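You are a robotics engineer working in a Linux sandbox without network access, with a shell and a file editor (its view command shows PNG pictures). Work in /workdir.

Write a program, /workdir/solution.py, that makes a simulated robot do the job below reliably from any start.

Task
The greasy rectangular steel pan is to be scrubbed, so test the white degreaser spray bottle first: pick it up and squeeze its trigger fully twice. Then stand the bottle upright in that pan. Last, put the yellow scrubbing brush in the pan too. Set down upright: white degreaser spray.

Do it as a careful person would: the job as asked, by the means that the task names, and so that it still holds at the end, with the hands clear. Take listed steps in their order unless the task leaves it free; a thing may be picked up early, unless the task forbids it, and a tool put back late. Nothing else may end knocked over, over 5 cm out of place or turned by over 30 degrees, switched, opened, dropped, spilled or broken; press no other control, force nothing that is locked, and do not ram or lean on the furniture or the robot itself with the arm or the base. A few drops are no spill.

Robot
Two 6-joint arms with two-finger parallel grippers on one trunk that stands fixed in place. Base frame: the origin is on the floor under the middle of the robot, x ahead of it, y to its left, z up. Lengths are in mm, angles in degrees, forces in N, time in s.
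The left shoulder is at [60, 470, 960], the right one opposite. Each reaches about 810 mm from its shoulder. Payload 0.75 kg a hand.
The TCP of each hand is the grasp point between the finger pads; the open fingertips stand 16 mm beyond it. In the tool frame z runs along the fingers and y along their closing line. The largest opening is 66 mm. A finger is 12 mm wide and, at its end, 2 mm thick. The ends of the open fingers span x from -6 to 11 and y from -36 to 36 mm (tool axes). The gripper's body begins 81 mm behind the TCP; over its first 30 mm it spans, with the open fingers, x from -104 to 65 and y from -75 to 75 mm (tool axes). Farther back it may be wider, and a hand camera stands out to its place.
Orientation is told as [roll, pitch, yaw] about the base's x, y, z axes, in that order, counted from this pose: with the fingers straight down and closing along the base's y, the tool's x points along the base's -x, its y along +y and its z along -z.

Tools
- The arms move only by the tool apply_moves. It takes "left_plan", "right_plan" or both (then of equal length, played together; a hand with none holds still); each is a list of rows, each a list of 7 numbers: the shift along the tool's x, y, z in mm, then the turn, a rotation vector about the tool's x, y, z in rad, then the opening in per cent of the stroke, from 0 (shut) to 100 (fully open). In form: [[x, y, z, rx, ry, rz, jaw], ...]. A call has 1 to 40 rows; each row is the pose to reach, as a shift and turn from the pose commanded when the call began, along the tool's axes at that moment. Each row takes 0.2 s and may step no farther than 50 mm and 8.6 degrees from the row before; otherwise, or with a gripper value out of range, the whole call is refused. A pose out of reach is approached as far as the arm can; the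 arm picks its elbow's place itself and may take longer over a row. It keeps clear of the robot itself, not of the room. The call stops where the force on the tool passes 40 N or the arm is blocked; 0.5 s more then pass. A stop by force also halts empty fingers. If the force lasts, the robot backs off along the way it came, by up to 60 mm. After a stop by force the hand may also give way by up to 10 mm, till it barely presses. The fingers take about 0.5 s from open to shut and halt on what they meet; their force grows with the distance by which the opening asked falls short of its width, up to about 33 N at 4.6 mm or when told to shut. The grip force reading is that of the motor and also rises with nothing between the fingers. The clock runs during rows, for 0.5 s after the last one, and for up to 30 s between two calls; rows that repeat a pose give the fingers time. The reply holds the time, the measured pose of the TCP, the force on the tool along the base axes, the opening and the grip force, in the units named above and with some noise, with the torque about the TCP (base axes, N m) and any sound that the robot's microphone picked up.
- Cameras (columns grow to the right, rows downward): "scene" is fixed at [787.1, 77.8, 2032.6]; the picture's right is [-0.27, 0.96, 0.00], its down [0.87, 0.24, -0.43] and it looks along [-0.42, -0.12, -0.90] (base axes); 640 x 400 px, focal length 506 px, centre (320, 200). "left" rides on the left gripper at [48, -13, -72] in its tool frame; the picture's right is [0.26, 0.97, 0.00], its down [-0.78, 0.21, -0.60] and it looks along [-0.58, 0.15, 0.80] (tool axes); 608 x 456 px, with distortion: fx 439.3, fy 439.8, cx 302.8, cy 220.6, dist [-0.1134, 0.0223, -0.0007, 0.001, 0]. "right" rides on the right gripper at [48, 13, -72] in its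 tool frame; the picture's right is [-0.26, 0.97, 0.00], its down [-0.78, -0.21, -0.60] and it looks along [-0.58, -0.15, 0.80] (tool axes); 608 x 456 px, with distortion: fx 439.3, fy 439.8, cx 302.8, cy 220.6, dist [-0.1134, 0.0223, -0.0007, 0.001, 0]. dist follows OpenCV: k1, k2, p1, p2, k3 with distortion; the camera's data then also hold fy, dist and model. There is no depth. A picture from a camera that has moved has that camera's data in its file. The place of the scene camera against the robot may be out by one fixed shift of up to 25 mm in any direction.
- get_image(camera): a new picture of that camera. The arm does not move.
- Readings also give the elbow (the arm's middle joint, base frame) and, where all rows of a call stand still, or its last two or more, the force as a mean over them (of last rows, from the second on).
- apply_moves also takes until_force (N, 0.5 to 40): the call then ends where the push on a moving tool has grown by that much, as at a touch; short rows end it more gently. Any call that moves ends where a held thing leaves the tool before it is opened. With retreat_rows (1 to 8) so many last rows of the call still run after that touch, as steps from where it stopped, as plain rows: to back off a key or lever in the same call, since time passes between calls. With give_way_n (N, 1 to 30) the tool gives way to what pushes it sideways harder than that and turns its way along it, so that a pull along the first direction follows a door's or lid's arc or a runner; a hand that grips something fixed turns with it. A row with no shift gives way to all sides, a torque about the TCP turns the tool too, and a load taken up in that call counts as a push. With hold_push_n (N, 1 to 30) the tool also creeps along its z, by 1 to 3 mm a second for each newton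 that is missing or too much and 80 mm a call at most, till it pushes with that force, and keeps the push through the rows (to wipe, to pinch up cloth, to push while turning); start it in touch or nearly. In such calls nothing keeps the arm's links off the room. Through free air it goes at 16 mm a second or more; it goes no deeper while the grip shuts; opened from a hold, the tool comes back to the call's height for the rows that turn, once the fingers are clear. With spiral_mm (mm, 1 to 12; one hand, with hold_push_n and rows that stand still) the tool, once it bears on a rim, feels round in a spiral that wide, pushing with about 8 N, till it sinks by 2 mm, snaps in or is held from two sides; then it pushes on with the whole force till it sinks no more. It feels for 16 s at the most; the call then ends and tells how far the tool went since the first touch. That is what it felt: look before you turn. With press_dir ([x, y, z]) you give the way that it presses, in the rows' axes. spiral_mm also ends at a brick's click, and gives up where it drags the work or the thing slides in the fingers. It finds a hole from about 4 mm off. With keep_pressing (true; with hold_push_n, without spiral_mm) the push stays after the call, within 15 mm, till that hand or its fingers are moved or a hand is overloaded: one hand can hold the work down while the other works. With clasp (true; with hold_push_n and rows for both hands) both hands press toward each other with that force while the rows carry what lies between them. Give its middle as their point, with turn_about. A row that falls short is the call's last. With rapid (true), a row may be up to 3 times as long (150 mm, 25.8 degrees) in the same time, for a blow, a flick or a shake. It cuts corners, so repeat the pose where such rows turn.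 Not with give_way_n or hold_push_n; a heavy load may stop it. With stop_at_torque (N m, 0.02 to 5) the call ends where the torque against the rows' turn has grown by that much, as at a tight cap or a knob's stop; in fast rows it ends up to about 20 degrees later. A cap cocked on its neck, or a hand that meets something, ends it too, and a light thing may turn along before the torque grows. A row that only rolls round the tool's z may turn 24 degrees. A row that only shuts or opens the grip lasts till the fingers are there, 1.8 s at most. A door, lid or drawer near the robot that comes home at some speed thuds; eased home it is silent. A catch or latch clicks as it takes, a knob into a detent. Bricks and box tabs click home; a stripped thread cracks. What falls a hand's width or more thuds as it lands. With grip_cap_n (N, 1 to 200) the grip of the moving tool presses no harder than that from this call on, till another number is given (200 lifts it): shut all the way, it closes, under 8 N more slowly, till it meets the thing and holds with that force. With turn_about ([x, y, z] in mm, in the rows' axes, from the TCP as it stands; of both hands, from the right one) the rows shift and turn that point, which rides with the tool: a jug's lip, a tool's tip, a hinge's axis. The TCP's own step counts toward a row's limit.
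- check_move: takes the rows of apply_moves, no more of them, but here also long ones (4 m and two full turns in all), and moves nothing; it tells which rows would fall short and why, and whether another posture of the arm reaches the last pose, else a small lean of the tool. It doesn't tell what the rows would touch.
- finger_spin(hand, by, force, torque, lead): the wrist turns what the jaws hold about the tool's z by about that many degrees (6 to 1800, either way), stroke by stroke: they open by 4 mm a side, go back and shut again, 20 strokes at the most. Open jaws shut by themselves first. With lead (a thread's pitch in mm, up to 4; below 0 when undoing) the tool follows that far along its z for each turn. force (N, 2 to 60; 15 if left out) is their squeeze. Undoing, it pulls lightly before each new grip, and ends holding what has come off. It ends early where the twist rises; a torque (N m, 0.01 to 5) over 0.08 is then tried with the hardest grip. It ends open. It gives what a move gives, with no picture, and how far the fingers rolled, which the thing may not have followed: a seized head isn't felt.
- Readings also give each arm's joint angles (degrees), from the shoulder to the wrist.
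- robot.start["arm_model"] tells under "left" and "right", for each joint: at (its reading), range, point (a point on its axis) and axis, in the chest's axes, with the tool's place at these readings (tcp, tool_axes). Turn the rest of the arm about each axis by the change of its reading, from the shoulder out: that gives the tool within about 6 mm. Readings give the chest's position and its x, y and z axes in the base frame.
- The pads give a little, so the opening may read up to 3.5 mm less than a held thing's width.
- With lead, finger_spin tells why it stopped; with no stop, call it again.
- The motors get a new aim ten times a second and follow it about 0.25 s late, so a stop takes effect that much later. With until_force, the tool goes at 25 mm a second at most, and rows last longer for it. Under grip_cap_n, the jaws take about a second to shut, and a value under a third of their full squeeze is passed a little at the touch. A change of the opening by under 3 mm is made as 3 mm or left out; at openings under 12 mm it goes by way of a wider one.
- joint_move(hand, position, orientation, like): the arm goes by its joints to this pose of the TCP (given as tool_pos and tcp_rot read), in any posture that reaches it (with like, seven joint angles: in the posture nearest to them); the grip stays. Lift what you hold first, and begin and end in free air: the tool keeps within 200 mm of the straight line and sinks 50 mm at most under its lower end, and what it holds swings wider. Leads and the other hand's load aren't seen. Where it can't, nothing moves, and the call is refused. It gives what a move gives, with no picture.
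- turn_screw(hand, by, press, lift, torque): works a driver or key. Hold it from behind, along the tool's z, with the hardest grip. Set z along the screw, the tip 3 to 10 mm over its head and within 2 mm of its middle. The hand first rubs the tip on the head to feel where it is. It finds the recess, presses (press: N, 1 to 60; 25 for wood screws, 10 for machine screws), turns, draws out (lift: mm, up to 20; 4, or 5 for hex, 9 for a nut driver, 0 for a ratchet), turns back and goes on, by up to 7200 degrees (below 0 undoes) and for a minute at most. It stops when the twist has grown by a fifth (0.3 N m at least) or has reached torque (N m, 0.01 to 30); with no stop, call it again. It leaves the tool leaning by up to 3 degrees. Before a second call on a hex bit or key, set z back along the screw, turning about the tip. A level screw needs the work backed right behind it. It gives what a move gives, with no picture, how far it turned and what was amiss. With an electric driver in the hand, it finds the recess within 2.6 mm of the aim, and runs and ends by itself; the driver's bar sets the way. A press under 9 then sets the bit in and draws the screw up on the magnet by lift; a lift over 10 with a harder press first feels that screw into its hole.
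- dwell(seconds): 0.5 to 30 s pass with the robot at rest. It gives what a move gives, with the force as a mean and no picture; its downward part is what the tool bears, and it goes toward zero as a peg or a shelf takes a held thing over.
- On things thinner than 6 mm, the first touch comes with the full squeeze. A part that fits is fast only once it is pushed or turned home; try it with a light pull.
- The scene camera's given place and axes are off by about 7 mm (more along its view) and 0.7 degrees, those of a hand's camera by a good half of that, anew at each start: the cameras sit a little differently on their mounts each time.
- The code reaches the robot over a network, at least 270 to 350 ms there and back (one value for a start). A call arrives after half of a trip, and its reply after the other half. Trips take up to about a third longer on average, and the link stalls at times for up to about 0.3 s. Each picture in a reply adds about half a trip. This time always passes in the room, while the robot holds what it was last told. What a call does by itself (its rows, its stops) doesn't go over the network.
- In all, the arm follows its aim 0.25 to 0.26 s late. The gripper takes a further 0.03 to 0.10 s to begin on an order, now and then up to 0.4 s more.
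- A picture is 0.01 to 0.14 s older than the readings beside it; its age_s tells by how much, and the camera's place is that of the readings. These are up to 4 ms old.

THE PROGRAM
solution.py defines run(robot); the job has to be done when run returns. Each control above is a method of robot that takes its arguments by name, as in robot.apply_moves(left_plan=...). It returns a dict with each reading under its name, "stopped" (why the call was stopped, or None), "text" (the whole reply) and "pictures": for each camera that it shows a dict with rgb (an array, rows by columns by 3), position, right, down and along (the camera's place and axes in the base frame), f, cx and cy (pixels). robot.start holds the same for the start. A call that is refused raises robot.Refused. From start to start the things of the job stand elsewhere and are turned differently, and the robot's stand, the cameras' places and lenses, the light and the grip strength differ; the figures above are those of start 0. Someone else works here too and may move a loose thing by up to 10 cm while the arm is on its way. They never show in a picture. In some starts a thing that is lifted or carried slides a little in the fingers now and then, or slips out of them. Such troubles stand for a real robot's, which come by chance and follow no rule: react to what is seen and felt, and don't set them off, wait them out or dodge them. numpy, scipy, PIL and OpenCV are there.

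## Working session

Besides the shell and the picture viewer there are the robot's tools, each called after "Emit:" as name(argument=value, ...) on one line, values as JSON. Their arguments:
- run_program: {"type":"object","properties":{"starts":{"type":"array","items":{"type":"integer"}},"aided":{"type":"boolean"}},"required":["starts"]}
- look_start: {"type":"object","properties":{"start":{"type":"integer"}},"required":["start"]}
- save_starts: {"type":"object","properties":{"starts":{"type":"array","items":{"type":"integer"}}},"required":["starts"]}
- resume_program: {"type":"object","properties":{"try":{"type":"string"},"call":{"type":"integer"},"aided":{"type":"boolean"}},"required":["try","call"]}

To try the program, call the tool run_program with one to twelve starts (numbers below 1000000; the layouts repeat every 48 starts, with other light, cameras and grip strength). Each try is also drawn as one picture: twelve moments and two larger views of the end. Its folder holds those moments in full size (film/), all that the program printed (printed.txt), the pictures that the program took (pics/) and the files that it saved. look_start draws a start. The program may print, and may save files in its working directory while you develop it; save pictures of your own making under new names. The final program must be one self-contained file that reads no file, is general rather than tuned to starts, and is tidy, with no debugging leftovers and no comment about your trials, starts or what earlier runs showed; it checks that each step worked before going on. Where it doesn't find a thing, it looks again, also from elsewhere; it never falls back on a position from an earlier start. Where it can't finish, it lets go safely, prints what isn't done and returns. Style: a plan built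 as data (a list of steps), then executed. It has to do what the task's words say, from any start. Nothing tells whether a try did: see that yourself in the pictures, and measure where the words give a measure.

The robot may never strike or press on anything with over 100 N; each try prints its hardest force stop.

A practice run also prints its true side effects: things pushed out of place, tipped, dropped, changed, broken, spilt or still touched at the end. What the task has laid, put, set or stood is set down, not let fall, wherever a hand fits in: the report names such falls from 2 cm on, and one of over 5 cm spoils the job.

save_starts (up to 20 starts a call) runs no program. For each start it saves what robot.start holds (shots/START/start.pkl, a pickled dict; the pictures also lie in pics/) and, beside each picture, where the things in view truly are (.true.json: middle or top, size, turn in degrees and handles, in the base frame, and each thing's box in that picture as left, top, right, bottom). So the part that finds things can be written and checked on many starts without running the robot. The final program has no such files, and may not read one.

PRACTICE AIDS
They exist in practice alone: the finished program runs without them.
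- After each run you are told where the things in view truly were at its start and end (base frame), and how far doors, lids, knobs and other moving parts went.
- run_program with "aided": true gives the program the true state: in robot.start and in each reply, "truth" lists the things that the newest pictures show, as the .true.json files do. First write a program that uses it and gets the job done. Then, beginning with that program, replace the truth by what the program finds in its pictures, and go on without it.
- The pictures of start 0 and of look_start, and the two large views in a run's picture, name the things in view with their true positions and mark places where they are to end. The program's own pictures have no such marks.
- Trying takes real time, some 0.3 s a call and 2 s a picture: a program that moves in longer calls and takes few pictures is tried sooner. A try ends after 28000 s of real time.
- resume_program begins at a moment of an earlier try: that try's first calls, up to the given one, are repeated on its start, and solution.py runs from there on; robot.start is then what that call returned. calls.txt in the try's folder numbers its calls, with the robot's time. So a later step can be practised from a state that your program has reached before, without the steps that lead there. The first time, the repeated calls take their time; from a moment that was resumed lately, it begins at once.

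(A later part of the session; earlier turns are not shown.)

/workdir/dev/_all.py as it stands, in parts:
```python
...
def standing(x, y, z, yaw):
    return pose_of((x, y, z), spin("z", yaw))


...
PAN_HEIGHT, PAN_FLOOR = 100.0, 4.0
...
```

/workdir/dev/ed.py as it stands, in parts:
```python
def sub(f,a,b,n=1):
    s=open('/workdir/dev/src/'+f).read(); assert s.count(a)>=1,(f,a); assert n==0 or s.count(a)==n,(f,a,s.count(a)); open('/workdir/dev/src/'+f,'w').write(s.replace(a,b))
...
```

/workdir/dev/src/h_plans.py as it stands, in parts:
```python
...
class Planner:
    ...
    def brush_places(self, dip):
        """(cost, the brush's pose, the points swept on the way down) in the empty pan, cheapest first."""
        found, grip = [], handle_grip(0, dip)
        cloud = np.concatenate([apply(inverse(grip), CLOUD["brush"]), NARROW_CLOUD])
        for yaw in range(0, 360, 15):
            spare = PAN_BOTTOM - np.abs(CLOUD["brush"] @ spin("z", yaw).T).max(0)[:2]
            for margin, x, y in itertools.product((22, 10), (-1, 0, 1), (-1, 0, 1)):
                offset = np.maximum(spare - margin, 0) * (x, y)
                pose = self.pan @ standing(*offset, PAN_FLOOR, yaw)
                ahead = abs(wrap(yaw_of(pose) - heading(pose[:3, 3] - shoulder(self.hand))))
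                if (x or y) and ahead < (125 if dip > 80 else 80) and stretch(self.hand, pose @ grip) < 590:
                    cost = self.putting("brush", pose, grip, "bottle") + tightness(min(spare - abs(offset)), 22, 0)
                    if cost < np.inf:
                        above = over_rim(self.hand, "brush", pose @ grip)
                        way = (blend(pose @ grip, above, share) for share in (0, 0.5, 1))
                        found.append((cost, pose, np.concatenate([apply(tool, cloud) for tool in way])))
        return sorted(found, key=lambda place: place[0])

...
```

```bash
cd /workdir/dev; cat src/i_skills.py
```

```text
# ---------------------------------------------------------------- skills

HELD_WIDTH = {"bottle": (27.0, 42.0), "brush": (19.0, 33.0)}
EASE_OFF = {"bottle": 0.0, "brush": 4.0}       # the hand aims this much higher, so as not to press when it opens
# The width of collar and trigger together in a full pull: the least, and the most by the angle that a picture shows.
LEAST_PULLED, MOST_PULLED = 42.0, {TRIGGER_STOP: 53.7, 20: 50.6, None: 52.2}
MOST_SLIDE = 14.0               # a bottle that has slid farther leaves no room for the other hand
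DOUBTFUL = 20.0                 # a thing found so far off may have been moved while the hand was hiding it
LOOKOUTS = [np.array([waist, -25.0, elbow, 0, 120, 0]) for waist, elbow in ((45, 64), (20, 78), (60, 88))]


def upright(pose, about):
    """The pose without its tilt, turned about a point of the thing."""
    return turned(pose, righting(pose[:3, 2]), apply(pose, about))


def check_unmoved(name, pose, before):
    if pose is None or np.linalg.norm(offset(name, pose, before)) > MOVED:
        raise Setback(f"the {name} has been moved")


class Skills:
    def __init__(self, rig, room):
        self.rig, self.room = rig, room

    # -- getting about

    def route(self, arm, goal):
        """The legs of a way to a posture, or None; the bottle stays upright on it."""
        if goal is None:
            return None
        fields = [(Obstacles(self.room.solids(arm.hand) + [(TRUNK_SOLID, np.eye(4))]), 1.0),
                  (Obstacles(self.room.unseen(arm.hand)), 0.5)]
        return free_route(arm.hand, arm.posture, goal, fields, arm.cloud, arm.held == "bottle", 32 if arm.held else 50)

    def way_down(self, arm, pose):
        """The tool's poses from above a place for the held thing down to it."""
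        goal = pose @ arm.grip
        if not self.room.over_pan(pose[:3, 3] - self.room.bias(arm.hand), PAN_BOTTOM):
            return [in_reach(arm.hand, arm.held, shifted(goal, LIFT * UP), 6), in_reach(arm.hand, arm.held, goal)]
        above = over_rim(arm.hand, arm.held, goal)
        return [short_of(arm.hand, above) if arm.held == "bottle" else above, above, in_reach(arm.hand, arm.held, goal)]

    def can_carry(self, arm, pose):
        return self.route(arm, easiest_posture(arm.hand, pose @ arm.grip)) is not None

    def can_put(self, arm, pose):
        first, *further = self.way_down(arm, pose)
        legs = self.route(arm, easiest_posture(arm.hand, first))
        path = legs and arm.path_through(further, legs[-1][-1])
        return path is not None and distance(forward(arm.hand, path[-1])[0], further[-1]) < 12

    def legs_to(self, arm, goal):
        legs = self.route(arm, goal)
        if legs is None:
            raise Setback(f"the {arm.hand} arm finds no free way")
        return legs

    def withdraw(self, arm):
        """Opens an empty hand and takes it back out the way it went in; low down, the fingers open only narrowly."""
        way = [pose for pose in arm.way_out
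               if distance(pose, arm.way_out[-1]) < distance(arm.pose, arm.way_out[-1]) + 12]
        arm.way_out = way[1:]       # what is left to try if this is stopped
        if arm.jaw < 100:
            arm.set_jaw(NARROW_OPENING if arm.pose[2, 3] < COUNTER + OVER_RIM else FULL_OPENING, 3)
        while way and arm.path_through(way) is None:
            way.pop()
        if way:
            arm.move(*way, pace=12)
        arm.way_out = []
        if arm.jaw < 100:
            arm.set_jaw(FULL_OPENING)

    def travel(self, arm, goal):
        """Takes an empty hand to a posture."""
        self.withdraw(arm)
        if goal is None or np.abs(goal - arm.posture).max() > 3:
            for leg in self.legs_to(arm, goal):
                arm.swing(leg[-1])

    def park(self):
        """Takes the empty hands out to the sides, the one that is farther out first."""
        empty = [arm for arm in self.rig.arms.values() if not arm.held]
        for arm in empty:
            self.withdraw(arm)
        for arm in sorted(empty, key=lambda a: -SIDE[a.hand] * a.pose[1, 3]):
            self.travel(arm, PARKED)

    def search_about(self):
        """Looks from several sides with the empty hands' cameras until no thing is missing."""
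        for arm in self.rig.arms.values():
            for posture in LOOKOUTS:
                if self.room.missing() and not arm.held:
                    self.travel(arm, posture)
                    self.room.look_out(arm)
            self.park()

    @staticmethod
    def measure_slide(arm):
        """Notes how the bottle has slid in the fingers, down or toward the palm."""
        view = arm.look(past_fingers=False)
        slide = bottle_slide(view, arm.pose @ inverse(arm.fresh))
        if slide is not None and distance(shifted(arm.fresh, -slide), arm.grip) > 5:
            arm.grip = shifted(arm.fresh, -slide)

    @staticmethod
    def measure_pivot(arm):
        """Notes how the brush has turned in the fingers; gives whether it has."""
        pose = pivoted_brush(arm.look(), arm.pose, arm.grip)
        if pose is not None:
            arm.grip = inverse(pose) @ arm.pose
        return pose is not None

    def keep_height(self, arm):
        """Looks how the load sits in the fingers, and lifts it by as much as it has sunk."""
        grip, height = arm.grip, arm.load_height
        (self.measure_slide if arm.held == "bottle" else self.measure_pivot)(arm)
        if arm.load_height < height - 3:
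            arm.move(shifted(arm.pose, (height - arm.load_height) * UP), pace=10)
        if angle_between(grip, arm.grip) > 10:
            raise Setback(f"the {arm.held} has turned in the fingers")

    def carry(self, arm, goal):
        """Takes a laden hand to a pose."""
        arm.goal, arm.way_out = goal, []
        for leg in self.legs_to(arm, easiest_posture(arm.hand, goal)):
            arm.follow(leg, 18)
        arm.settle(goal, 4, 12)
        self.keep_height(arm)

    # -- coming close to a thing

    def sight_again(self, arm, name, expected, slack, all_round=False):
        """The thing's pose by the hand's camera; it looks a second time, more widely, before giving up."""
        for more in (0, 12):
            pose = self.room.sight(arm, name, expected, slack + more, all_round)
            if pose is not None:
                return pose
        raise Setback(f"the {arm.hand} hand's camera doesn't see the {name}")

    def face(self, arm, name, stage, all_round=False):
        """Finds a thing from about a stage of the way to it, lines up on it and looks again; gives its pose."""
        expected = self.room.pose(name, arm.hand)
        rough = shifted(expected, offset(name, self.sight_again(arm, name, expected, 60), expected))
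        if (path := arm.path_through([rough @ stage])) is not None:
            arm.follow(path, 20)
        pose = self.sight_again(arm, name, rough, 20, all_round)
        check_unmoved(name, pose, rough)
        return pose

    def close_in(self, arm, name, first, stages):
        """From the first stage on to the last, each time by a new look at the thing; gives its pose."""
        pose = first
        if distance(arm.pose, pose @ stages[0]) > 8:
            arm.move(pose @ stages[0], pace=8)
            pose = self.sight_again(arm, name, pose, 10)
        for k, stage in enumerate(stages[1:], 1):
            check_unmoved(name, pose, first)
            arm.way_out = [pose @ earlier for earlier in stages[k - 1::-1]]
            arm.move(pose @ stage, pace=max(5.0, 14.0 - 3 * k))
            pose = self.sight_again(arm, name, pose, 10)
        check_unmoved(name, pose, first)
        return pose

    # -- taking and setting down

    def come_up_to(self, arm, name, stage):
        """Brings an empty hand to the first stage before a standing thing; gives its pose by that hand's camera."""
        room, planned = self.room, self.room.poses[name]
        self.travel(arm, easiest_posture(arm.hand, room.pose(name, arm.hand) @ stage))
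        room.survey()
        check_unmoved(name, room.poses.get(name), planned)
        pose, facing = self.face(arm, name, stage, all_round=True), arm.posture
        if np.linalg.norm(offset(name, pose, room.pose(name, arm.hand))) > DOUBTFUL:
            if name not in room.survey():
                self.travel(arm, PARKED)
                room.survey()
            check_unmoved(name, room.poses.get(name), planned)
        room.note_bias(arm.hand, name, pose)
        self.travel(arm, facing)
        if abs(wrap(yaw_of(pose) - yaw_of(planned))) > 36:
            room.poses[name] = standing(*room.poses[name][:3, 3], yaw_of(pose))
            raise Setback(f"the {name} is turned otherwise than it seemed")
        return pose

    def pick(self, arm, name, grip):
        room, stages = self.room, APPROACH[name](grip)
        arm.goal = room.pose(name, arm.hand) @ grip
        pose = self.come_up_to(arm, name, stages[0])
        if name == "brush" and Planner(room, arm.hand).around(name).gap(HAND_CLOUD, pose @ grip) < 14:
            arm.set_jaw(NARROW_OPENING)
        pose = self.close_in(arm, name, pose, stages)
        if distance(arm.pose, pose @ grip) > 3:
            arm.move(pose @ grip, pace=5)
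        room.note_bias(arm.hand, name, pose)
        arm.set_jaw(HELD_WIDTH[name][1], 1)
        arm.set_jaw(0, 3)
        if not HELD_WIDTH[name][0] < arm.opening < HELD_WIDTH[name][1]:
            raise Setback(f"the fingers missed the {name}")
        arm.grip = arm.fresh = inverse(upright(pose, grip[:3, 3])) @ arm.pose
        arm.held, arm.way_out = name, [shifted(arm.way_out[-1], 30 * UP)]
        high = room.in_pan(name) or name == "brush"
        del room.poses[name]
        self.keep_height(arm)
        arm.settle(over_rim(arm.hand, name, arm.pose) if high else shifted(arm.pose, LIFT * UP), 8, 10)
        self.keep_height(arm)

    def touch_down(self, arm, goal):
        """Lowers the load toward a pose of the tool until it sinks no more; gives how high above it that is."""
        top, stalls = arm.pose, 0
        height = top[2, 3] - goal[2, 3]
        while stalls < 2:
            above = arm.pose[2, 3] - goal[2, 3]
            if above < -35:
                raise Setback(f"the {arm.held} meets no ground")
            step = 6.0 if stalls or above < 36 else min(22.0, above - 24)
            aim = blend(goal, top, max(above - step, 0) / height)
            arm.move(shifted(aim, min(above - step, 0) * UP), pace=8)
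            stalls = stalls + 1 if above - (arm.pose[2, 3] - goal[2, 3]) < 0.35 * step else 0
        return arm.pose[2, 3] - goal[2, 3]

    def set_down(self, arm, pose):
        """From above a pose of the thing: lowers it till it stands, lets go and draws back; gives whether it could."""
        room, name, top = self.room, arm.held, arm.pose
        early = self.touch_down(arm, in_reach(arm.hand, name, pose @ arm.grip))
        if early > 45 or early > 15 and name == "brush" and self.measure_pivot(arm):
            arm.settle(top, 8, 10)
            return False
        rest = arm.load_pose
        level = pose[2, 3] - room.bias(arm.hand)[2]
        room.poses[name] = standing(*(rest[:2, 3] - room.bias(arm.hand)[:2]), level, yaw_of(rest))
        arm.held, arm.goal, arm.way_out = None, None, [top] if name == "brush" else []
        arm.move(shifted(arm.pose, EASE_OFF[name] * UP))
        arm.set_jaw(HELD_WIDTH[name][1], 2)
        if name == "bottle":
            slide = arm.grip[2, 3] + early - WAIST
            if slide > MOST_SLIDE:
                arm.move(shifted(arm.pose, -slide * UP), pace=8)
            arm.way_out = waist_approach(arm.pose)[-2::-1]
        self.withdraw(arm)
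        return True

    def free_spot(self, arm):
        """The handiest pose on the counter for a held thing, or None."""
        options = Planner(self.room, arm.hand).counter_options(arm)
        return next((pose for _, pose in options if self.can_put(arm, pose)), None)

    def put_on_counter(self, arm, pose):
        if pose is None:
            raise Setback(f"there is no free place on the counter for the {arm.held}")
        self.carry(arm, self.way_down(arm, pose)[0])
        if np.hypot(*(arm.load_pose - pose)[:2, 3]) > 2 * MOVED:
            raise Setback(f"the {arm.held} did not get to its place on the counter")
        if not self.set_down(arm, pose):
            raise Setback(f"the {arm.held} met something on its way down to the counter")

    def turned_to_reach(self, arm, pose):
        """A pose of the bottle, turned about its axis where that spares the shoulder from drawing back."""
        planner = Planner(self.room, arm.hand)

        def cost(turn):
            other = pose @ standing(0, 0, 0, turn)
            hover = over_rim(arm.hand, "bottle", other @ arm.grip)
            path = arm.path_through([hover])
            miss = distance(forward(arm.hand, path[-1])[0], hover) if path else np.inf
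            return over(miss, 3, 4) + abs(turn) / 8 + min(planner.putting("bottle", other, arm.grip), 50)

        return pose @ standing(0, 0, 0, min(sorted(range(-40, 41, 8), key=abs), key=cost))

    def line_up(self, arm, inside):
        """Brings the held thing over a pose in the pan's frame, by the scene camera; gives the pose that it is over."""
        room, name = self.room, arm.held
        for _ in range(3):
            room.check_over_pan(arm)
            pose = room.pose("pan", arm.hand) @ inside
            if name == "bottle":
                pose = self.turned_to_reach(arm, standing(*pose[:3, 3], yaw_of(arm.load_pose)))
            hover = over_rim(arm.hand, name, pose @ arm.grip)
            off = distance(arm.pose, hover)
            if off > 2.5 * MOVED:
                raise Setback("the pan is not where it was")
            if off > 3:
                arm.settle(hover, 3, 10)
            if off < 10:
                break
        if distance(arm.pose, hover) > 16:
            raise Setback(f"the {name} did not get over its place in the pan")
        self.keep_height(arm)
        return pose

    def put_in_pan(self, arm, pose):
        """Sets the held thing down in the pan; a bottle that meets the rim is tried again nearer the middle."""
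        inside = inverse(self.room.pose("pan", arm.hand)) @ pose
        self.carry(arm, self.way_down(arm, pose)[0])
        for _ in range(3 if arm.held == "bottle" else 1):
            if self.set_down(arm, self.line_up(arm, inside)):
                return
            inside[:2, 3] -= np.clip(inside[:2, 3], -22, 22)
        raise Setback(f"the {arm.held} met something on its way down into the pan")

    # -- the trigger

    def reach_for_trigger(self, arm, side):
        """Brings an empty hand up to the trigger of the bottle in the other hand; gives the bottle's pose."""
        stages = trigger_approach(side)[:-1]
        self.travel(arm, easiest_posture(arm.hand, self.room.pose("bottle", arm.hand) @ stages[0]))
        pose = self.close_in(arm, "bottle", self.face(arm, "bottle", stages[0]), stages)
        self.room.note_bias(arm.hand, "bottle", pose)
        return pose

    def pull_trigger(self, arm, side, pose, lower):
        """Pinches trigger and collar, from the hand's last stage; gives whether the trigger has reached its stop.

        The shut fingers turn back a little, so that their friction draws a stiff trigger home."""
        *stages, seat = [shifted(stage, -lower * UP) for stage in (*trigger_approach(side), trigger_seat(side))]
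        pose = self.close_in(arm, "bottle", pose, stages[-2:])
        arm.way_out = [pose @ stage for stage in stages[::-1]]
        arm.move(pose @ seat, pace=5)
        arm.set_jaw(0, 5)
        if (path := arm.path_through([arm.pose @ inverse(trigger_seat(side)) @ trigger_seat(side, 7)])) is not None:
            arm.follow(path, 5)
        return LEAST_PULLED < arm.opening < MOST_PULLED.get(trigger_pull(arm.look(), pose), 0)

    @staticmethod
    def release_trigger(arm):
        """Lets the trigger spring back, and takes the hand back to its last stage."""
        arm.set_jaw(FULL_OPENING, 3)
        arm.move(*arm.way_out[:2], pace=5)
        arm.way_out = arm.way_out[2:]
```

```bash
cd /workdir/dev; cat src/j_job.py src/f_robot.py
```

```text
# ---------------------------------------------------------------- the job

class Job:
    """The steps' actions, and what has been achieved so far."""

    def __init__(self, robot):
        self.rig = Rig(robot)
        self.room = Room(self.rig)
        self.skills = Skills(self.rig, self.room)
        self.squeezes = 0
        self.bottle_taken = False
        self.bad_grip = False           # a stroke of the trigger has failed with the bottle held as it is
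        self.brush_tries = 0            # how often the brush has been brought to a place since it was taken
        self.at_trigger = None          # while the free hand stands ready there: its side, and the pose that it sees
        self.begun = self.looked_over = False

    def holds(self, name):
        return self.rig.holding(name) is not None

    def begin(self):
        if any(arm.mount is None for arm in self.rig.arms.values()):
            pictures = self.rig.robot.start["pictures"]
            for hand, arm in self.rig.arms.items():
                arm.calibrate(pictures[hand])
            self.room.survey(self.room.overview(pictures["scene"]))
        self.skills.park()
        self.room.poses.clear()
        self.begun = True

    def find_things(self):
        self.skills.park()
        self.room.survey()
        if self.room.missing():
            self.skills.search_about()
            self.room.survey()
        if self.room.missing():
            raise Setback("not seen: " + ", ".join(self.room.missing()))

    def take(self, hand, name, grip):
        if hand is None:
            raise Setback(f"no hand can reach the {name}")
        self.skills.travel(self.rig.arms[OTHER[hand]], PARKED)
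        self.skills.pick(self.rig.arms[hand], name, grip)

    def take_bottle(self):
        poses = {hand: self.room.pose("bottle", hand) for hand in SIDE}
        _, hand, grip = Choices(self.room).bottle_grip(poses, self.squeezes < 2, 10 if self.bottle_taken else 0)
        self.take(hand, "bottle", grip)
        self.bottle_taken = True

    def regrips_bottle(self, choices, arm, cost):
        """Stands the bottle on the counter, to be taken anew, if going on in this grip costs more."""
        if cost < choices.cost_anew(arm.lean):
            return False
        anew, pose = choices.bottle_stop(arm, self.squeezes < 2, partial(self.skills.can_put, arm))
        if cost < anew:
            return False
        self.skills.put_on_counter(arm, pose)
        return True

    def check_grip(self, holder):
        self.skills.measure_slide(holder)
        if holder.grip[2, 3] > WAIST + MOST_SLIDE:
            raise Setback("the bottle has slid in the fingers")

    def present_trigger(self):
        holder, choices = self.rig.holding("bottle"), Choices(self.room)
        cost, station, side = np.inf, None, None
        if not self.bad_grip and holder.grip[2, 3] <= WAIST + MOST_SLIDE:
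            cost, station, side = choices.station(holder.hand, holder.lean, grip_bearing(holder.grip),
                                                  partial(self.skills.can_carry, holder))
        self.bad_grip = False
        if not self.regrips_bottle(choices, holder, cost):
            self.skills.carry(holder, station @ holder.grip)
            self.check_grip(holder)
            self.at_trigger = side, self.skills.reach_for_trigger(self.rig.other(holder), side)

    def squeeze(self):
        holder = self.rig.holding("bottle")
        arm, self.bad_grip = self.rig.other(holder), True
        for lower in (0, 4):
            self.check_grip(holder)
            side, pose = self.at_trigger
            self.at_trigger = side, self.skills.sight_again(arm, "bottle", pose, 10)
            full = self.skills.pull_trigger(arm, *self.at_trigger, lower)
            self.squeezes, self.bad_grip = self.squeezes + int(full), not full
            self.skills.release_trigger(arm)
            if full:
                return
        raise Setback("the trigger does not go all the way")

    def stand_bottle(self):
        self.stand_back()
        if self.room.missing():
            return
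        arm, choices = self.rig.holding("bottle"), Choices(self.room)
        self.skills.keep_height(arm)
        cost, pose = choices.with_brush_room(arm.hand, choices.planners[arm.hand].pan_options(arm),
                                             partial(self.skills.can_put, arm))
        if not self.regrips_bottle(choices, arm, cost):
            self.skills.put_in_pan(arm, pose)
            self.stand_back()

    def take_brush(self):
        choices = Choices(self.room)
        _, hand, dip = choices.brush_way(*self.room.poses["bottle"][:2, 3])
        if hand is None:
            raise Setback("no hand can bring the brush into the pan")
        _, first, grip = choices.brush_fetch(hand, dip)
        self.take(first, "brush", grip)
        self.brush_tries = 0

    def lay_brush(self):
        """Lays the brush in the pan, or on the counter if it has to be taken anew for that."""
        arm = self.rig.holding("brush")
        end, dip = min(itertools.product((0, 180), HELD_DIPS), key=lambda g: angle_between(handle_grip(*g), arm.grip))
        _, pose, in_pan = Choices(self.room).brush_use(arm.hand, dip, self.room.poses["bottle"][:3, 3])
        self.brush_tries += 1
        if pose is None or self.brush_tries % 3 == 0:
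            self.skills.put_on_counter(arm, self.skills.free_spot(arm))
        else:
            pose = pose @ handle_grip(0, dip) @ inverse(handle_grip(end, dip))
            (self.skills.put_in_pan if in_pan else self.skills.put_on_counter)(arm, pose)

    def stand_back(self):
        """Takes the empty hands out of the way and looks how things stand."""
        self.at_trigger = None
        self.skills.park()
        self.room.survey()

    def look_over(self):
        self.stand_back()
        self.looked_over = bottle_stands(self) and self.room.in_pan("brush")

    def recover(self):
        for arm in self.rig.arms.values():
            if arm.goal is not None:
                arm.shunned, arm.goal = arm.shunned + [arm.goal], None
        self.stand_back()
        for name in self.room.seen_by_hand:
            if name == "pan" or not self.room.in_pan(name):
                self.room.poses.pop(name, None)

    def give_up(self):
        """Sets down what is held, where there is room or else where it is, and takes the hands clear."""
        for arm in self.rig.arms.values():
            for _ in range(3):
                if arm.held:
                    with reported():
                        self.skills.put_on_counter(arm, self.skills.free_spot(arm))
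                    arm.shunned += [arm.goal] * (arm.goal is not None)
            if arm.held:
                with reported():
                    self.skills.set_down(arm, Planner(self.room, arm.hand).spot_below(arm.load_pose))
        with reported():
            self.skills.park()


@dataclass(frozen=True)
class Step:
    words: str
    done: object        # tells from the job's state whether the step is behind it
    action: object


def bottle_stands(job):
    return job.squeezes >= 2 and job.room.in_pan("bottle")


PLAN = [
    Step("take the hands out of the view", lambda job: job.begun, Job.begin),
    Step("find the pan, the bottle and the brush", lambda job: not job.room.missing(), Job.find_things),
    Step("pick up the bottle", lambda job: job.holds("bottle") or bottle_stands(job), Job.take_bottle),
    Step("bring the free hand to the trigger", lambda job: job.at_trigger or job.squeezes >= 2, Job.present_trigger),
    Step("squeeze the trigger fully", lambda job: job.squeezes >= 1, Job.squeeze),
    Step("squeeze the trigger fully again", lambda job: job.squeezes >= 2, Job.squeeze),
    Step("stand the bottle upright in the pan", bottle_stands, Job.stand_bottle),
    Step("pick up the brush", lambda job: job.holds("brush") or job.room.in_pan("brush"), Job.take_brush),
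    Step("put the brush in the pan", lambda job: job.room.in_pan("brush"), Job.lay_brush),
    Step("take the hands clear and look the work over", lambda job: job.looked_over, Job.look_over),
]
MOST_ACTIONS, MOST_SETBACKS = 50, 8


@contextmanager
def reported(setbacks=None):
    """Prints whatever goes wrong, and adds it to a list; nothing may end the program with a thing in the air."""
    try:
        yield
    except Exception as setback:
        print(f"  setback: {setback if isinstance(setback, Setback) else repr(setback)}")
        if setbacks is not None:
            setbacks.append(setback)


def run(robot):
    job, setbacks = Job(robot), []
    for _ in range(MOST_ACTIONS):
        step = next((step for step in PLAN if not step.done(job)), None)
        if step is None or len(setbacks) > MOST_SETBACKS:
            break
        print(step.words)
        before = len(setbacks)
        with reported(setbacks):
            step.action(job)
        if len(setbacks) > before:
            with reported():
                job.recover()
    undone = [step.words for step in PLAN if not step.done(job)]
    if undone:
        job.give_up()
        print("Not done:", "; ".join(undone))
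    else:
        print("The job is done.")
# ---------------------------------------------------------------- robot

# A soft joint hangs below its aim by SAG times the weight on it, and trails the aim in the sense
# of its last motion by STICK plus STICK_BY_WEIGHT times that weight. Moves aim ahead by as much.
MASSES = np.array([0.3, 0.5, 0.5])      # at the elbow, the wrist and the tool, kg
LOAD = {None: 0.0, "brush": 0.05, "bottle": 0.45}
SAG = np.array([0, 2.5, 1.1, 3.0, 3.0, 0])
STICK = np.array([0.12, 0.35, 0.4, 0.2, 0.25, 0.2])
STICK_BY_WEIGHT = np.array([0, 1.2, 0.2, 0, 0, 0])
EMPTY_OPENING = 12.0
SWING = np.array([32, 25, 32, 60, 50, 60])      # the most that each joint turns in one joint_move


class Arm:
    def __init__(self, rig, hand):
        self.rig, self.hand = rig, hand
        self.jaw = 100.0
        self.held, self.grip = None, None       # what it holds, and the tool's pose in that thing's frame
        self.fresh = None                       # the grip before the thing could slide
        self.way_out = []                       # the poses that take the hand back out from a thing
        self.goal, self.shunned = None, []      # the pose that it last set out for, and those that ended badly
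        self.sense = np.zeros(6)                # how each joint moved last, -1 to 1
        self.lead = self.lag(self.posture)      # how far the joints' aims are ahead of them
        self.mount = None                       # the camera's pose in the tool's frame

    def reading(self, name):
        return self.rig.readings[f"{self.hand}_{name}"]

    @property
    def pose(self):
        turn = Rotation.from_euler("xyz", self.reading("tcp_rot"), degrees=True).as_matrix()
        return pose_of(self.reading("tool_pos"), turn @ FINGERS_DOWN)

    @property
    def posture(self):
        joints = np.delete(self.reading("joint angles"), 2)
        exact = nearest_posture(self.hand, self.pose, joints)
        return exact if exact is not None and np.abs(exact - joints).max() < 3 else joints

    @property
    def lean(self):
        return int(np.ceil(self.posture[1]))

    @property
    def opening(self):
        return self.reading("opening")

    @property
    def load_pose(self):
        return self.pose @ inverse(self.grip)

    @property
    def load_height(self):
        return apply(self.load_pose, CLOUD[self.held])[:, 2].min()

    @property
    def cloud(self):
        """Points of the hand and of what it holds, in the tool's frame."""
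        if self.held is None:
            return HAND_CLOUD
        return np.concatenate([HAND_CLOUD, apply(inverse(self.grip), CLOUD[self.held])])

    def lag(self, posture):
        def energy(joints):
            tool, elbow, wrist = forward(self.hand, joints)
            return (MASSES @ (elbow[2], wrist[2], tool[2, 3]) + LOAD[self.held] * tool[2, 3]) / 1000

        level = energy(posture)
        weight = np.array([energy(posture + nudge) - level for nudge in np.degrees(1e-3) * np.eye(6)]) / 1e-3
        return SAG * weight + self.sense * (STICK + STICK_BY_WEIGHT * np.abs(weight))

    def aim_for(self, posture, coming_from):
        """The pose to command so that the arm comes to rest in this posture."""
        self.sense = np.clip(self.sense + (posture - coming_from) / 0.15, -1, 1)
        if self.held == "bottle" and posture[1] < coming_from[1] + 1e-3 and overload(self.hand, posture) > 0:
            self.sense[1] = 0
        self.lead = self.lag(posture)
        return forward(self.hand, posture + self.lead)[0]

    def follow(self, path, pace):
        """Plays a path of postures smoothly, at up to `pace` mm a row."""
        path = np.array(path)
        places = np.array([forward(self.hand, posture)[0][:3, 3] for posture in path])
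        effort = np.maximum(np.linalg.norm(np.diff(places, axis=0), axis=1) / pace,
                            np.abs(np.diff(path, axis=0)).max(1) / min(0.4 * pace, 5))
        effort = np.concatenate([[0], np.cumsum(effort + 1e-6)])
        share = np.linspace(0, 1, int(1.3 * effort[-1]) + 3)
        marks = effort[-1] * (share - 0.3 * np.sin(2 * np.pi * share) / (2 * np.pi))
        steps = np.stack([np.interp(marks, effort, joint) for joint in path.T], axis=1)
        aims = [forward(self.hand, steps[0] + self.lead)[0]]
        early = path[0] - (path[min(2, len(path) - 1)] - path[0])
        for posture, before in zip(steps, [early, *steps]):
            aim, last = self.aim_for(posture, before), aims[-1]
            parts = int(max(distance(last, aim) / 30, angle_between(last, aim) / 7.5)) + 1
            aims += [blend(last, aim, (k + 1) / parts) for k in range(parts)]
        aims.append(aims[-1])
        for first in range(0, len(aims) - 1, 40):
            moves = [inverse(aims[first]) @ aim for aim in aims[first + 1:first + 41]]
            rows = [[*move[:3, 3].tolist(), *turn_vector(move[:3, :3]).tolist(), self.jaw] for move in moves]
            if "out of reach" in self.rig.call("apply_moves", **{f"{self.hand}_plan": rows})["text"]:
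                if distance(self.pose, forward(self.hand, path[-1])[0]) < 12:
                    return
                self.sense = np.zeros(6)
                self.lead = self.lag(self.posture)
                raise Setback(f"the {self.hand} arm fell short of its way")

    def path_through(self, goals, start=None):
        """The postures that take the tool straight from pose to pose, or None."""
        path = [self.posture if start is None else start]
        for goal in goals:
            leg = line_path(self.hand, path[-1], goal)
            if leg and self.held == "bottle":
                leg = eased(self.hand, leg)
            if leg is None:
                return None
            path += leg[1:]
        return path

    def move(self, *goals, pace=20.0):
        """Takes the tool straight from pose to pose; gives the pose where it is to come to rest."""
        path = self.path_through(goals)
        if path is None:
            raise Setback(f"a pose is out of the {self.hand} arm's reach")
        self.follow(path, pace)
        return forward(self.hand, path[-1])[0]

    def settle(self, goal, within, pace=20.0):
        """Moves to a pose, and again while the joints' friction leaves the tool too far from it."""
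        for _ in range(3):
            if distance(self.move(goal, pace=pace), self.pose) <= within:
                break

    def swing(self, goal):
        """Goes by the joints to a posture, in steps too short for the robot to choose another way."""
        start = self.posture
        for posture in np.linspace(start, goal, int((np.abs(goal - start) / SWING).max()) + 2)[1:]:
            sense, lead = self.sense, self.lead
            aim = self.aim_for(posture, self.posture)
            with warnings.catch_warnings(action="ignore"):
                angles = Rotation.from_matrix(aim[:3, :3] @ FINGERS_DOWN).as_euler("xyz", degrees=True)
            try:
                self.rig.call("joint_move", hand=self.hand, position=aim[:3, 3].tolist(),
                              orientation=angles.tolist(), like=np.insert(posture, 2, 0).tolist())
            except Refusal:
                self.sense, self.lead = sense, lead
                self.follow(joint_path(self.posture, posture), 20)

    def set_jaw(self, opening, rows=2):
        """Opens or shuts the fingers (opening in mm) and gives the reply."""
        self.jaw = float(np.clip(100 * opening / FULL_OPENING, 0, 100))
        return self.rig.call("apply_moves", **{f"{self.hand}_plan": [[0, 0, 0, 0, 0, 0, self.jaw]] * rows})

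    def calibrate(self, picture):
        """Finds how the camera really sits from where the open fingers show in its picture."""
        view = View(picture, inverse(self.pose) @ View.camera_of(picture))
        axes = view.camera[:3, :3]
        _, pose, shift = view.search(FINGERS, [pose_of(d * axes[:, 2]) for d in range(-12, 13, 4)], 40, 2)[0]
        guess = shifted(pose, axes[:, :2] @ shift * 100 / view.f)
        fingers = view.fit(FINGERS, guess, np.array([8, 8, 8, 0.3, 0.3, 0.3]), (12, 8, 8, 5, 3, 3))
        self.mount = inverse(fingers.pose) @ view.camera
        return fingers.score

    def look(self, past_fingers=True):
        view = View(self.rig.picture(self.hand), self.pose @ self.mount)
        if past_fingers:
            view.hide(finger_parts(self.opening), self.pose, 8)
        return view


class Rig:
    """The robot with its newest readings."""

    def __init__(self, robot):
        self.robot, self.readings = robot, dict(robot.start)
        self.arms = {hand: Arm(self, hand) for hand in SIDE}

    def call(self, name, **arguments):
        try:
            reply = getattr(self.robot, name)(**arguments)
        except self.robot.Refused as refusal:
            raise Refusal(f"a move was refused: {refusal}") from None
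        self.readings.update(reply)
        for hand, arm in self.arms.items():
            if reply.get("stopped") and (f"{hand}_plan" in arguments or arguments.get("hand") == hand):
                arm.lead = np.zeros(6)      # a stop sets the aim back to where the arm is
        for arm in self.arms.values():
            if arm.held and arm.opening < EMPTY_OPENING:
                lost, arm.held = arm.held, None
                raise Setback(f"the {lost} slipped out of the {arm.hand} hand")
        if reply.get("stopped"):
            raise Setback(f"a move was stopped: {reply['stopped']}")
        return reply

    def picture(self, camera):
        return self.call("get_image", camera=camera)["pictures"][camera]

    def other(self, arm):
        return self.arms[OTHER[arm.hand]]

    def holding(self, name):
        return next((arm for arm in self.arms.values() if arm.held == name), None)
```

```bash
cd /workdir/dev; python - <<'E'
from ed import *
sub('h_plans.py','''                offset = np.maximum(spare - margin, 0) * (x, y)
                pose = self.pan @ standing(*offset, PAN_FLOOR, yaw)''','''                aside = np.maximum(spare - margin, 0) * (x, y)
                pose = self.pan @ standing(*aside, PAN_FLOOR, yaw)''')
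sub('h_plans.py','min(spare - abs(offset))','min(spare - abs(aside))')
E
grep -n "offset" src/*.py | cut -c1-170; python lint.py | grep -v shadows; cd /workdir; grep -v "bottle sc\|brush sc\|brushlook\|heard: click\|survey" runs/051_start8028/log.txt | cut -c1-220
```

```text
src/d_vision.py:197:            offsets = np.linspace(-reach, reach, 4 * reach + 1)
src/d_vision.py:198:            across = sample(gradient, pixels[:, None] + offsets[:, None] * normals[:, None])
src/d_vision.py:202:            best = (peak * worth * strength ** 0.3 * np.exp(-(offsets / reach) ** 2)).argmax(1)
src/d_vision.py:204:            gaps, trust = offsets[best], (worth * peak)[rows, best]
src/d_vision.py:217:        near = np.abs(offsets - (slopes @ step)[:, None]) <= 1.3
src/g_room.py:10:def offset(name, pose, other):
src/g_room.py:150:            self.biases[hand] = offset(name, seen, self.scene_pose(name))
src/h_plans.py:70:    `yaw` turns the fingers from square toward the bottle's back, `across` is the offset of their middle
src/i_skills.py:18:    if pose is None or np.linalg.norm(offset(name, pose, before)) > MOVED:
src/i_skills.py:144:        rough = shifted(expected, offset(name, self.sight_again(arm, name, expected, 60), expected))
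src/i_skills.py:174:        if np.linalg.norm(offset(name, pose, room.pose(name, arm.hand))) > DOUBTFUL:
unused in anywhere {'pose'}
once []
long [] lines 2281
take the hands out of the view
find the pan, the bottle and the brush
pick up the bottle
   [6 t10] pick right bottle bearing -90 dip -8
   [40 t73] picked right bottle open 32.3 grip [  0.7  -3.6 206.6] bias [35.7 -6.2  3.5] true [ 548.9 -194.6  915. ] yaw 156 tilt 1
bring the free hand to the trigger
   [40 t73] route right 2 legs
   [44 t91] carried to [ 330.6 -150.7  917.1] yaw 170 err 1.5 open 32.3 q [ 29.  -7. 132. -57. -65.  48.]
squeeze the trigger fully
   [66 t136] SHUT 50.4 true [ 312.4 -143.2  912. ] yaw 169 tilt 1 trigger 22.0
   [69 t139] PULL 22 0.64 widths [50.4, 31.5] trigger 22.0 true [ 309.5 -142.5  911. ] yaw 176 tilt 1
squeeze the trigger fully again
   [74 t157] SLIDE bottle grip [  1.5  -8.7 207.7] turn 0 open 31.5 true [ 313.5 -144.6  911. ] yaw 175 tilt 0
   [81 t180] SHUT 50.6 true [ 311.5 -143.8  911. ] yaw 173 tilt 0 trigger 22.0
   [84 t184] PULL 22 0.63 widths [50.6, 31.1] trigger 22.0 true [ 309.5 -144.1  909. ] yaw 179 tilt 1
stand the bottle upright in the pan
   [88 t203] TEXT apply_moves ['stopped in row 5 (left hand): the force on the tool passed its limit at 40 N (the readings are from after the stop); the commanded pose is now the measured one']
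  setback: a move was stopped: stopped in row 5 (left hand): the force on the tool passed its limit at 40 N (the readings are from after the stop); the commanded pose is now the measured one
stand the bottle upright in the pan
   [96 t215] route right 2 legs
   [100 t234] carried to [399.7  20.5 996.7] yaw 151 err 2.0 open 31.1 q [ 53.  11.  92. -17. -23.  21.]
   [101 t234] over pan sc 0.73 seen 0.39 bias [39.8  3.9  3.5] believed [-88.3 -52.5 138.2] true [383.8  29.  998. ] yaw 153 tilt 2 inpan [ 79.8  46.7 143. ]
   [103 t238] over pan sc 0.74 seen 0.49 bias [40.3  2.6  3.5] believed [-69.2 -38.4 142.2] true [ 394.8   47.  1002. ] yaw 153 tilt 2 inpan [ 62.   35.4 147. ]
   [118 t264] touch -6.0 xy [-0.4 -0.4] open 31.1 true [390.8  49.2 859. ] yaw 154 tilt 1 inpan [64.6 31.7  4. ]
pick up the brush
   [127 t281] pick right brush bearing 180 dip 60
   [145 t313] picked right brush open 22.3 grip [-5.1 -1.6 69.4] bias [22.6  2.1 -3.8] true [ 445. -438.  988.] yaw 157 tilt 1
put the brush in the pan
   [148 t324] carried to [ 310.8 -124.3  910.4] yaw 150 err 1.4 open 22.3 q [ 66.  14.  91. -29.  77. 104.]
   [157 t340] touch -2.3 xy [2.1 1.6] open 21.8 true [ 309. -110.  855.] yaw 154 tilt 0
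pick up the brush
   [166 t357] pick left brush bearing 180 dip 48
   [166 t357] route left 2 legs
  setback: the brush has been moved
   [173 t367] route left 2 legs
pick up the brush
   [180 t379] pick right brush bearing 180 dip 74
   [201 t414] picked right brush open 21.8 grip [-5.7  0.2 69.2] bias [24.6 -1.6 -2.5] true [ 377. -158.  989.] yaw 154 tilt 0
put the brush in the pan
   [201 t414] route right 2 legs
   [205 t423] carried to [ 310.8 -125.5  911. ] yaw 150 err 1.6 open 21.8 q [ 59.  14.  87. -13.  79.  92.]
   [214 t439] touch -1.4 xy [0.7 1.5] open 21.8 true [ 307. -114.  855.] yaw 155 tilt 0
pick up the brush
   [223 t456] pick left brush bearing 180 dip 60
   [223 t456] route left 2 legs
   [245 t488] TEXT apply_moves ['stopped in row 4 (left hand): the force on the tool passed its limit at 40 N (the readings are from after the stop); the commanded pose is now the measured one']
  setback: a move was stopped: stopped in row 4 (left hand): the force on the tool passed its limit at 40 N (the readings are from after the stop); the commanded pose is now the measured one
put the brush in the pan
   [246 t491] route left 3 legs
   [247 t491] TEXT apply_moves ['stopped in row 4 (left hand): the force on the tool passed its limit at 40 N (the readings are from after the stop); the commanded pose is now the measured one']
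  setback: a move was stopped: stopped in row 4 (left hand): the force on the tool passed its limit at 40 N (the readings are from after the stop); the commanded pose is now the measured one
put the brush in the pan
   [251 t500] carried to [ 305.6 -133.2  925.1] yaw 152 err 2.8 open 21.4 q [ 74.  46.  38. -24.  70.  51.]
   [258 t513] TEXT apply_moves ['stopped in row 5 (left hand): the force on the tool passed its limit at 40 N (the readings are from after the stop); the commanded pose is now the measured one']
  setback: a move was stopped: stopped in row 5 (left hand): the force on the tool passed its limit at 40 N (the readings are from after the stop); the commanded pose is now the measured one
put the brush in the pan
   [259 t514] route left 3 legs
   [260 t514] TEXT apply_moves ['stopped in row 4 (left hand): the force on the tool passed its limit at 40 N (the readings are from after the stop); the commanded pose is now the measured one']
  setback: a move was stopped: stopped in row 4 (left hand): the force on the tool passed its limit at 40 N (the readings are from after the stop); the commanded pose is now the measured one
put the brush in the pan
   [261 t518] route left 3 legs
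   [262 t518] TEXT apply_moves ['stopped in row 4 (left hand): the force on the tool passed its limit at 40 N (the readings are from after the stop); the commanded pose is now the measured one']
  setback: a move was stopped: stopped in row 4 (left hand): the force on the tool passed its limit at 40 N (the readings are from after the stop); the commanded pose is now the measured one
put the brush in the pan
   [266 t526] carried to [ 305.  -132.6  920.9] yaw 152 err 2.0 open 21.2 q [ 74.  46.  39. -25.  70.  51.]
   [272 t537] TEXT apply_moves ['stopped in row 3 (left hand): the force on the tool passed its limit at 40 N (the readings are from after the stop); the commanded pose is now the measured one']
  setback: a move was stopped: stopped in row 3 (left hand): the force on the tool passed its limit at 40 N (the readings are from after the stop); the commanded pose is now the measured one
put the brush in the pan
   [273 t539] route left 3 legs
   [279 t564] carried to [510.3 133.8 993.8] yaw 131 err 1.9 open 21.2 q [ 34.  22.  65.   7.  64. -16.]
   [280 t564] over pan sc 0.84 seen 0.32 bias [13.5  1.8 -0.4] believed [ 85.5  -9.2 139.2] true [511. 139. 993.] yaw 132 tilt 1 inpan [-82.8   3.7 138. ]
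   [296 t594] touch -0.2 xy [ 1. -1.] open 21.2 true [504. 142. 859.] yaw 132 tilt 0 inpan [-77.8  -2.1   4. ]
take the hands clear and look the work over
The job is done.
END calls 305 pics 86 t 610.5 cpu 66
```

```bash
cd /workdir; grep -h "PULL" runs/051_*/log.txt | cut -c1-200; cat dev/harness.py
```

```text
   [56 t112] PULL 22 0.56 widths [48.4, 31.9] trigger 22.0 true [ 322.5 -100.5  922. ] yaw 33 tilt 2
   [69 t151] PULL 22 0.63 widths [47.6, 31.9] trigger 22.0 true [ 320.6 -101.6  923. ] yaw 34 tilt 3
   [54 t107] PULL 22 0.57 widths [48.4, 31.6] trigger 22.0 true [363.   50.8 977. ] yaw 40 tilt 5 inpan [ 66.3 -21.6 122. ]
   [66 t137] PULL 22 0.63 widths [48.7, 31.3] trigger 22.0 true [365.1  48.7 973. ] yaw 41 tilt 5 inpan [ 65.7 -18.7 118. ]
   [97 t188] PULL 22 0.6 widths [31.2, 45.2] trigger 22.0 true [336.6   6.6 901. ] yaw -34 tilt 1
   [111 t224] PULL 22 0.67 widths [30.4, 44.8] trigger 22.0 true [334.   10.1 896. ] yaw -52 tilt 3
   [61 t119] PULL 22 0.51 widths [50.4, 30.0] trigger 22.0 true [375.3  99.6 997. ] yaw -166 tilt 1 inpan [-82.1  -8.6 142. ]
   [77 t166] PULL 22 0.53 widths [50.7, 29.6] trigger 22.0 true [374.1  96.1 995. ] yaw -161 tilt 0 inpan [-85.6  -7.6 140. ]
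   [67 t130] PULL 22 0.54 widths [48.6, 32.0] trigger 22.0 true [ 319.5 -102.4  920. ] yaw 32 tilt 2
   [80 t170] PULL 22 0.53 widths [50.4, 31.7] trigger 22.0 true [ 321.1 -106.7  921. ] yaw 25 tilt 2
   [60 t104] PULL 22 0.59 widths [50.7, 30.9] trigger 22.0 true [ 391.1   94.7 1000. ] yaw 159 tilt 1 inpan [105.5  11.2 145. ]
   [72 t131] PULL 22 0.62 widths [50.7, 30.4] trigger 22.0 true [392.2  90.1 999. ] yaw 163 tilt 1 inpan [106.5  15.8 144. ]
   [69 t139] PULL 22 0.64 widths [50.4, 31.5] trigger 22.0 true [ 309.5 -142.5  911. ] yaw 176 tilt 1
   [84 t184] PULL 22 0.63 widths [50.6, 31.1] trigger 22.0 true [ 309.5 -144.1  909. ] yaw 179 tilt 1
   [104 t202] PULL 22 0.59 widths [50.5, 31.0] trigger 22.0 true [ 308.5 -145.6  916. ] yaw 175 tilt 2
   [118 t247] PULL 22 0.57 widths [50.5, 30.7] trigger 22.0 true [ 305.5 -148.2  914. ] yaw 178 tilt 4
   [54 t102] PULL 22 0.63 widths [50.3, 31.7] trigger 22.0 true [366.4  56.6 986. ] yaw 168 tilt 0 inpan [-20.4  22.6 131. ]
   [66 t131] PULL 22 0.64 widths [50.2, 31.6] trigger 22.0 true [367.4  54.9 984. ] yaw 170 tilt 0 inpan [-22.1  21.6 129. ]
   [95 t175] PULL 22 0.55 widths [49.3, 31.4] trigger 22.0 true [321.6 -55.3 921. ] yaw 149 tilt 1
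   [107 t205] PULL 22 0.55 widths [49.3, 31.4] trigger 22.0 true [320.6 -56.2 922. ] yaw 150 tilt 1
   [59 t111] PULL 22 0.64 widths [50.6, 31.7] trigger 22.0 true [428.2  58.9 988. ] yaw -163 tilt 2 inpan [  5.7  -5.3 133. ]
   [73 t152] PULL 22 0.6 widths [50.6, 31.4] trigger 22.0 true [427.9  58.6 983. ] yaw -156 tilt 2 inpan [  5.9  -5.6 128. ]
   [98 t196] PULL 22 0.61 widths [50.4, 32.0] trigger 22.0 true [317.8  97.1 973. ] yaw 17 tilt 7 inpan [ 91.7 -29.2 118. ]
   [110 t225] PULL 22 0.57 widths [50.4, 32.4] trigger 22.0 true [317.6  97.6 971. ] yaw 12 tilt 7 inpan [ 91.7 -29.8 116. ]

# ======== dev harness ========
import pickle as _pk, time as _time, traceback as _tb, functools as _ft
np.set_printoptions(suppress=True,precision=1,linewidth=220)
_N={'pan':'steam pan','bottle':'white degreaser spray','brush':'scrubbing brush'}
class _D: truth={}; n=0; calls=0; job=None; trig=None; fresh=set()
def tilt_of(pose): return np.degrees(np.arccos(np.clip(pose[2, 2], -1, 1)))
_print=print
def print(*a):
    with open('log.txt','a') as f: _print(*a,file=f)
    t=' '.join(map(str,a))
    if 'setback' in t or t.startswith(('END','Not done','Traceback')) or 'Error' in t: _print(t[:1500] if 'Error' in t else t[:110])
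def _tp(t):
    if 'degreaser' in t['name']:
        return standing(*t['centre'][:2],t['foot_top_z'][0],t['yaw']+180)@pose_of((-6.5,0,0))
    return standing(*t['centre'][:2],t['foot_top_z'][0],t['yaw'])
def _ts(name):
    t=_D.truth.get(_N[name])
    if not t: return '?'
    P=_tp(t); s=f"true {P[:3,3]} yaw {yaw_of(P):.0f} tilt {t.get('tilt')}"
    if name!='pan' and _N['pan'] in _D.truth:
        L=inverse(_tp(_D.truth[_N['pan']]))@P
        if (abs(L[:2,3])<PAN_OUTSIDE).all(): s+=f" inpan {L[:3,3]}"
    return s
def _take(rep):
    tr=rep.get('truth')
    if tr:
        for t in (tr['things'] if isinstance(tr,dict) else tr): _D.truth[t['name']]=t
def _log(*a): print(f"   [{_D.calls} t{_D.job.rig.readings.get('time_s',0):.0f}]",*a)
_call=Rig.call
def _c(self,name,**k):
    real=self.robot
    class P:
        Refused=real.Refused
        def __getattr__(s,n):
            def f(**kk):
                
                try: rep=getattr(real,n)(**kk)
                except real.Refused as e: _log("REFUSED",n,str(e)[:300],np.round(kk.get('like',0))); raise
                _D.calls+=1; _take(rep)
                with open('calls.pkl','ab') as fh: _pk.dump((_D.calls,n,kk,{a:b for a,b in rep.items() if a not in('pictures','truth','arm_model')},{h:(a.held,a.lead,a.sense) for h,a in self.arms.items()}),fh)
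                extra=[l for l in rep["text"].split("\n") if l.strip() and not l.startswith(("left_","right_","chest","time","left joints","right joints","truth","pictures","taken","stops so far"))]
                if extra: _log("TEXT",n,[e[:160] for e in extra])
                return rep
            return f
    self.robot=P()
    try: return _call(self,name,**k)
    finally: self.robot=real
Rig.call=_c
_pic=Rig.picture
def _p(self,cam):
    p=_pic(self,cam); _D.n+=1; room=_D.job.room
    q=dict(p); q['rgb']=cv2.imencode('.png',np.asarray(p['rgb'],np.uint8))[1]
    _D.rec={"pic":q,"cam":cam,"call":_D.calls,"read":{k:v for k,v in self.readings.items() if k not in("pictures","arm_model")},"truth":dict(_D.truth),
      "mount":{h:a.mount for h,a in self.arms.items()},"held":{h:(a.held,a.grip) for h,a in self.arms.items()},"poses":dict(room.poses),"biases":dict(room.biases),"camera_error":room.camera_error,"fits":[]}
    _D.recname=f"rec{_D.n:02d}_{cam}.pkl"; _save(); return p
def _save(): _pk.dump(_D.rec,open(_D.recname,'wb'))
Rig.picture=_p
_fn=find_near; _D.found=[]
def find_near(view,look,expected,*a,**k):
    s=_fn(view,look,expected,*a,**k); _D.found.append(s); return s
_sg=Room.sight
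def _s(room,arm,name,expected,*a):
    _D.found=[]; p=_sg(room,arm,name,expected,*a); look=LOOK[name]
    _D.rec['fits'].append((name,expected,p,a)); _save()
    s=next((s for s in _D.found if s and s.pose is p),surest(_D.found))
    if s is None: _log(f"#{_D.n} {name} none")
    else:
        L=inverse(s.pose)@arm.pose
        _log(f"#{_D.n} {_D.rec['cam'][0]} {name} sc {s.score:.2f} seen {s.seen:.2f} col {s.colour:.2f} d",apply(s.pose,look.middle)-apply(expected,look.middle),f"dyaw {wrap(yaw_of(s.pose)-yaw_of(expected)):.0f} tilt {tilt_of(s.pose):.1f} tcp",L[:3,3])
    return p
Room.sight=_s
_tpull=trigger_pull
def trigger_pull(view,pose):
    _D.found=[]; a=_tpull(view,pose); _log('PULL',a,round(max([s.score for s in _D.found if s]+[0]),2),'widths',[x.opening for x in _D.job.rig.arms.values()],'trigger',_D.truth.get('degreaser trigger',{}).get('now'),_peek('bottle')); return a
def _wrap(cls,name,after,before=None):
    f=getattr(cls,name)
    def g(self,*a,**k):
        if before: before(self,*a,**k)
        r=f(self,*a,**k); after(self,r,*a,**k); return r
    setattr(cls,name,g)
def _surv(room,r,*a,**k):
    out=[]
    for n in SOLID:
        t=_D.truth.get(_N[n])
        if n in room.poses: out.append(f"{n} {room.poses[n][:3,3].round()} {yaw_of(room.poses[n]):.0f}"+(f" err {(room.poses[n]-_tp(t))[:2,3]}" if t else ""))
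        elif not room.rig.holding(n): out.append(n+" MISSING")
    _log(f"#{_D.n} survey",*out)
_wrap(Room,'survey',_surv)
_wrap(Room,'check_over_pan',lambda room,h,arm:_log("over pan",h and f"sc {h.score:.2f} seen {h.seen:.2f}","bias",room.bias(arm.hand),"believed",(inverse(room.poses['pan'])@room.scene_pose(arm.held))[:3,3],_ts(arm.held)))
def _peek(name):
    if AIDED_PEEK and _D.truth: _D.job.rig.picture('scene'); return _ts(name)
    return ''
_wrap(Skills,'pick',lambda sk,r,arm,name,grip:_log("picked",arm.hand,name,"open",arm.opening,"grip",arm.grip[:3,3],"bias",sk.room.bias(arm.hand),_peek(name)),lambda sk,arm,name,grip:_log("pick",arm.hand,name,f"bearing {heading(grip[:3,2]):.0f} dip {-np.degrees(np.arcsin(grip[2,2])):.0f}"))
_wrap(Skills,'touch_down',lambda sk,r,arm,goal:_log(f"touch {r:.1f} xy",(arm.pose-goal)[:2,3],"open",arm.opening,_peek(arm.held)))
_wrap(Skills,'carry',lambda sk,r,arm,goal:_log("carried to",arm.load_pose[:3,3],f"yaw {yaw_of(arm.load_pose):.0f} err {distance(arm.pose,goal):.1f} open",arm.opening,"q",arm.posture.round()))
def _jaw(arm,r,opening,rows=2):
    if opening==0 and _D.job.rig.other(arm).held=='bottle':
        _log("SHUT",arm.opening,_peek('bottle'),"trigger",_D.truth.get('degreaser trigger',{}).get('now'))
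_wrap(Arm,'set_jaw',_jaw)
def _ms(name):
    f=getattr(Skills,name)
    def g(arm):
        G=arm.grip; r=f(arm)
        if arm.grip is not G:
            _log('SLIDE',arm.held,'grip',arm.grip[:3,3],'turn',round(angle_between(G,arm.grip)),'open',arm.opening,_peek(arm.held)); _print('slide',arm.held,round((arm.grip-G)[2,3]),round(angle_between(G,arm.grip)))
        elif arm.held=='brush': _log('brushlook',_D.n)
        return r
    setattr(Skills,name,staticmethod(g))
_ms('measure_slide'); _ms('measure_pivot')
_wrap(Arm,'calibrate',lambda arm,r,p:r<0.7 and print("   calibrate",arm.hand,round(r,2)))
_wrap(Skills,'legs_to',lambda sk,r,arm,*a:len(r)>1 and _log("route",arm.hand,len(r),"legs"))
_rep=reported
@contextmanager
def reported(setbacks=None):
    with _rep(setbacks):
        try: yield
        except Setback: raise
        except Exception: print(_tb.format_exc()[-1200:]); raise
_ji=Job.__init__
def _i(self,robot): _D.job=self; _take(robot.start); _ji(self,robot)
Job.__init__=_i
_run=run
def run(robot):
    try: _run(robot)
    except Exception: print(_tb.format_exc()[-1500:])
    print("END calls",_D.calls,"pics",_D.n,"t",_D.job.rig.readings.get('time_s'),"cpu",round(_time.process_time()))
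AIDED_PEEK=True
```

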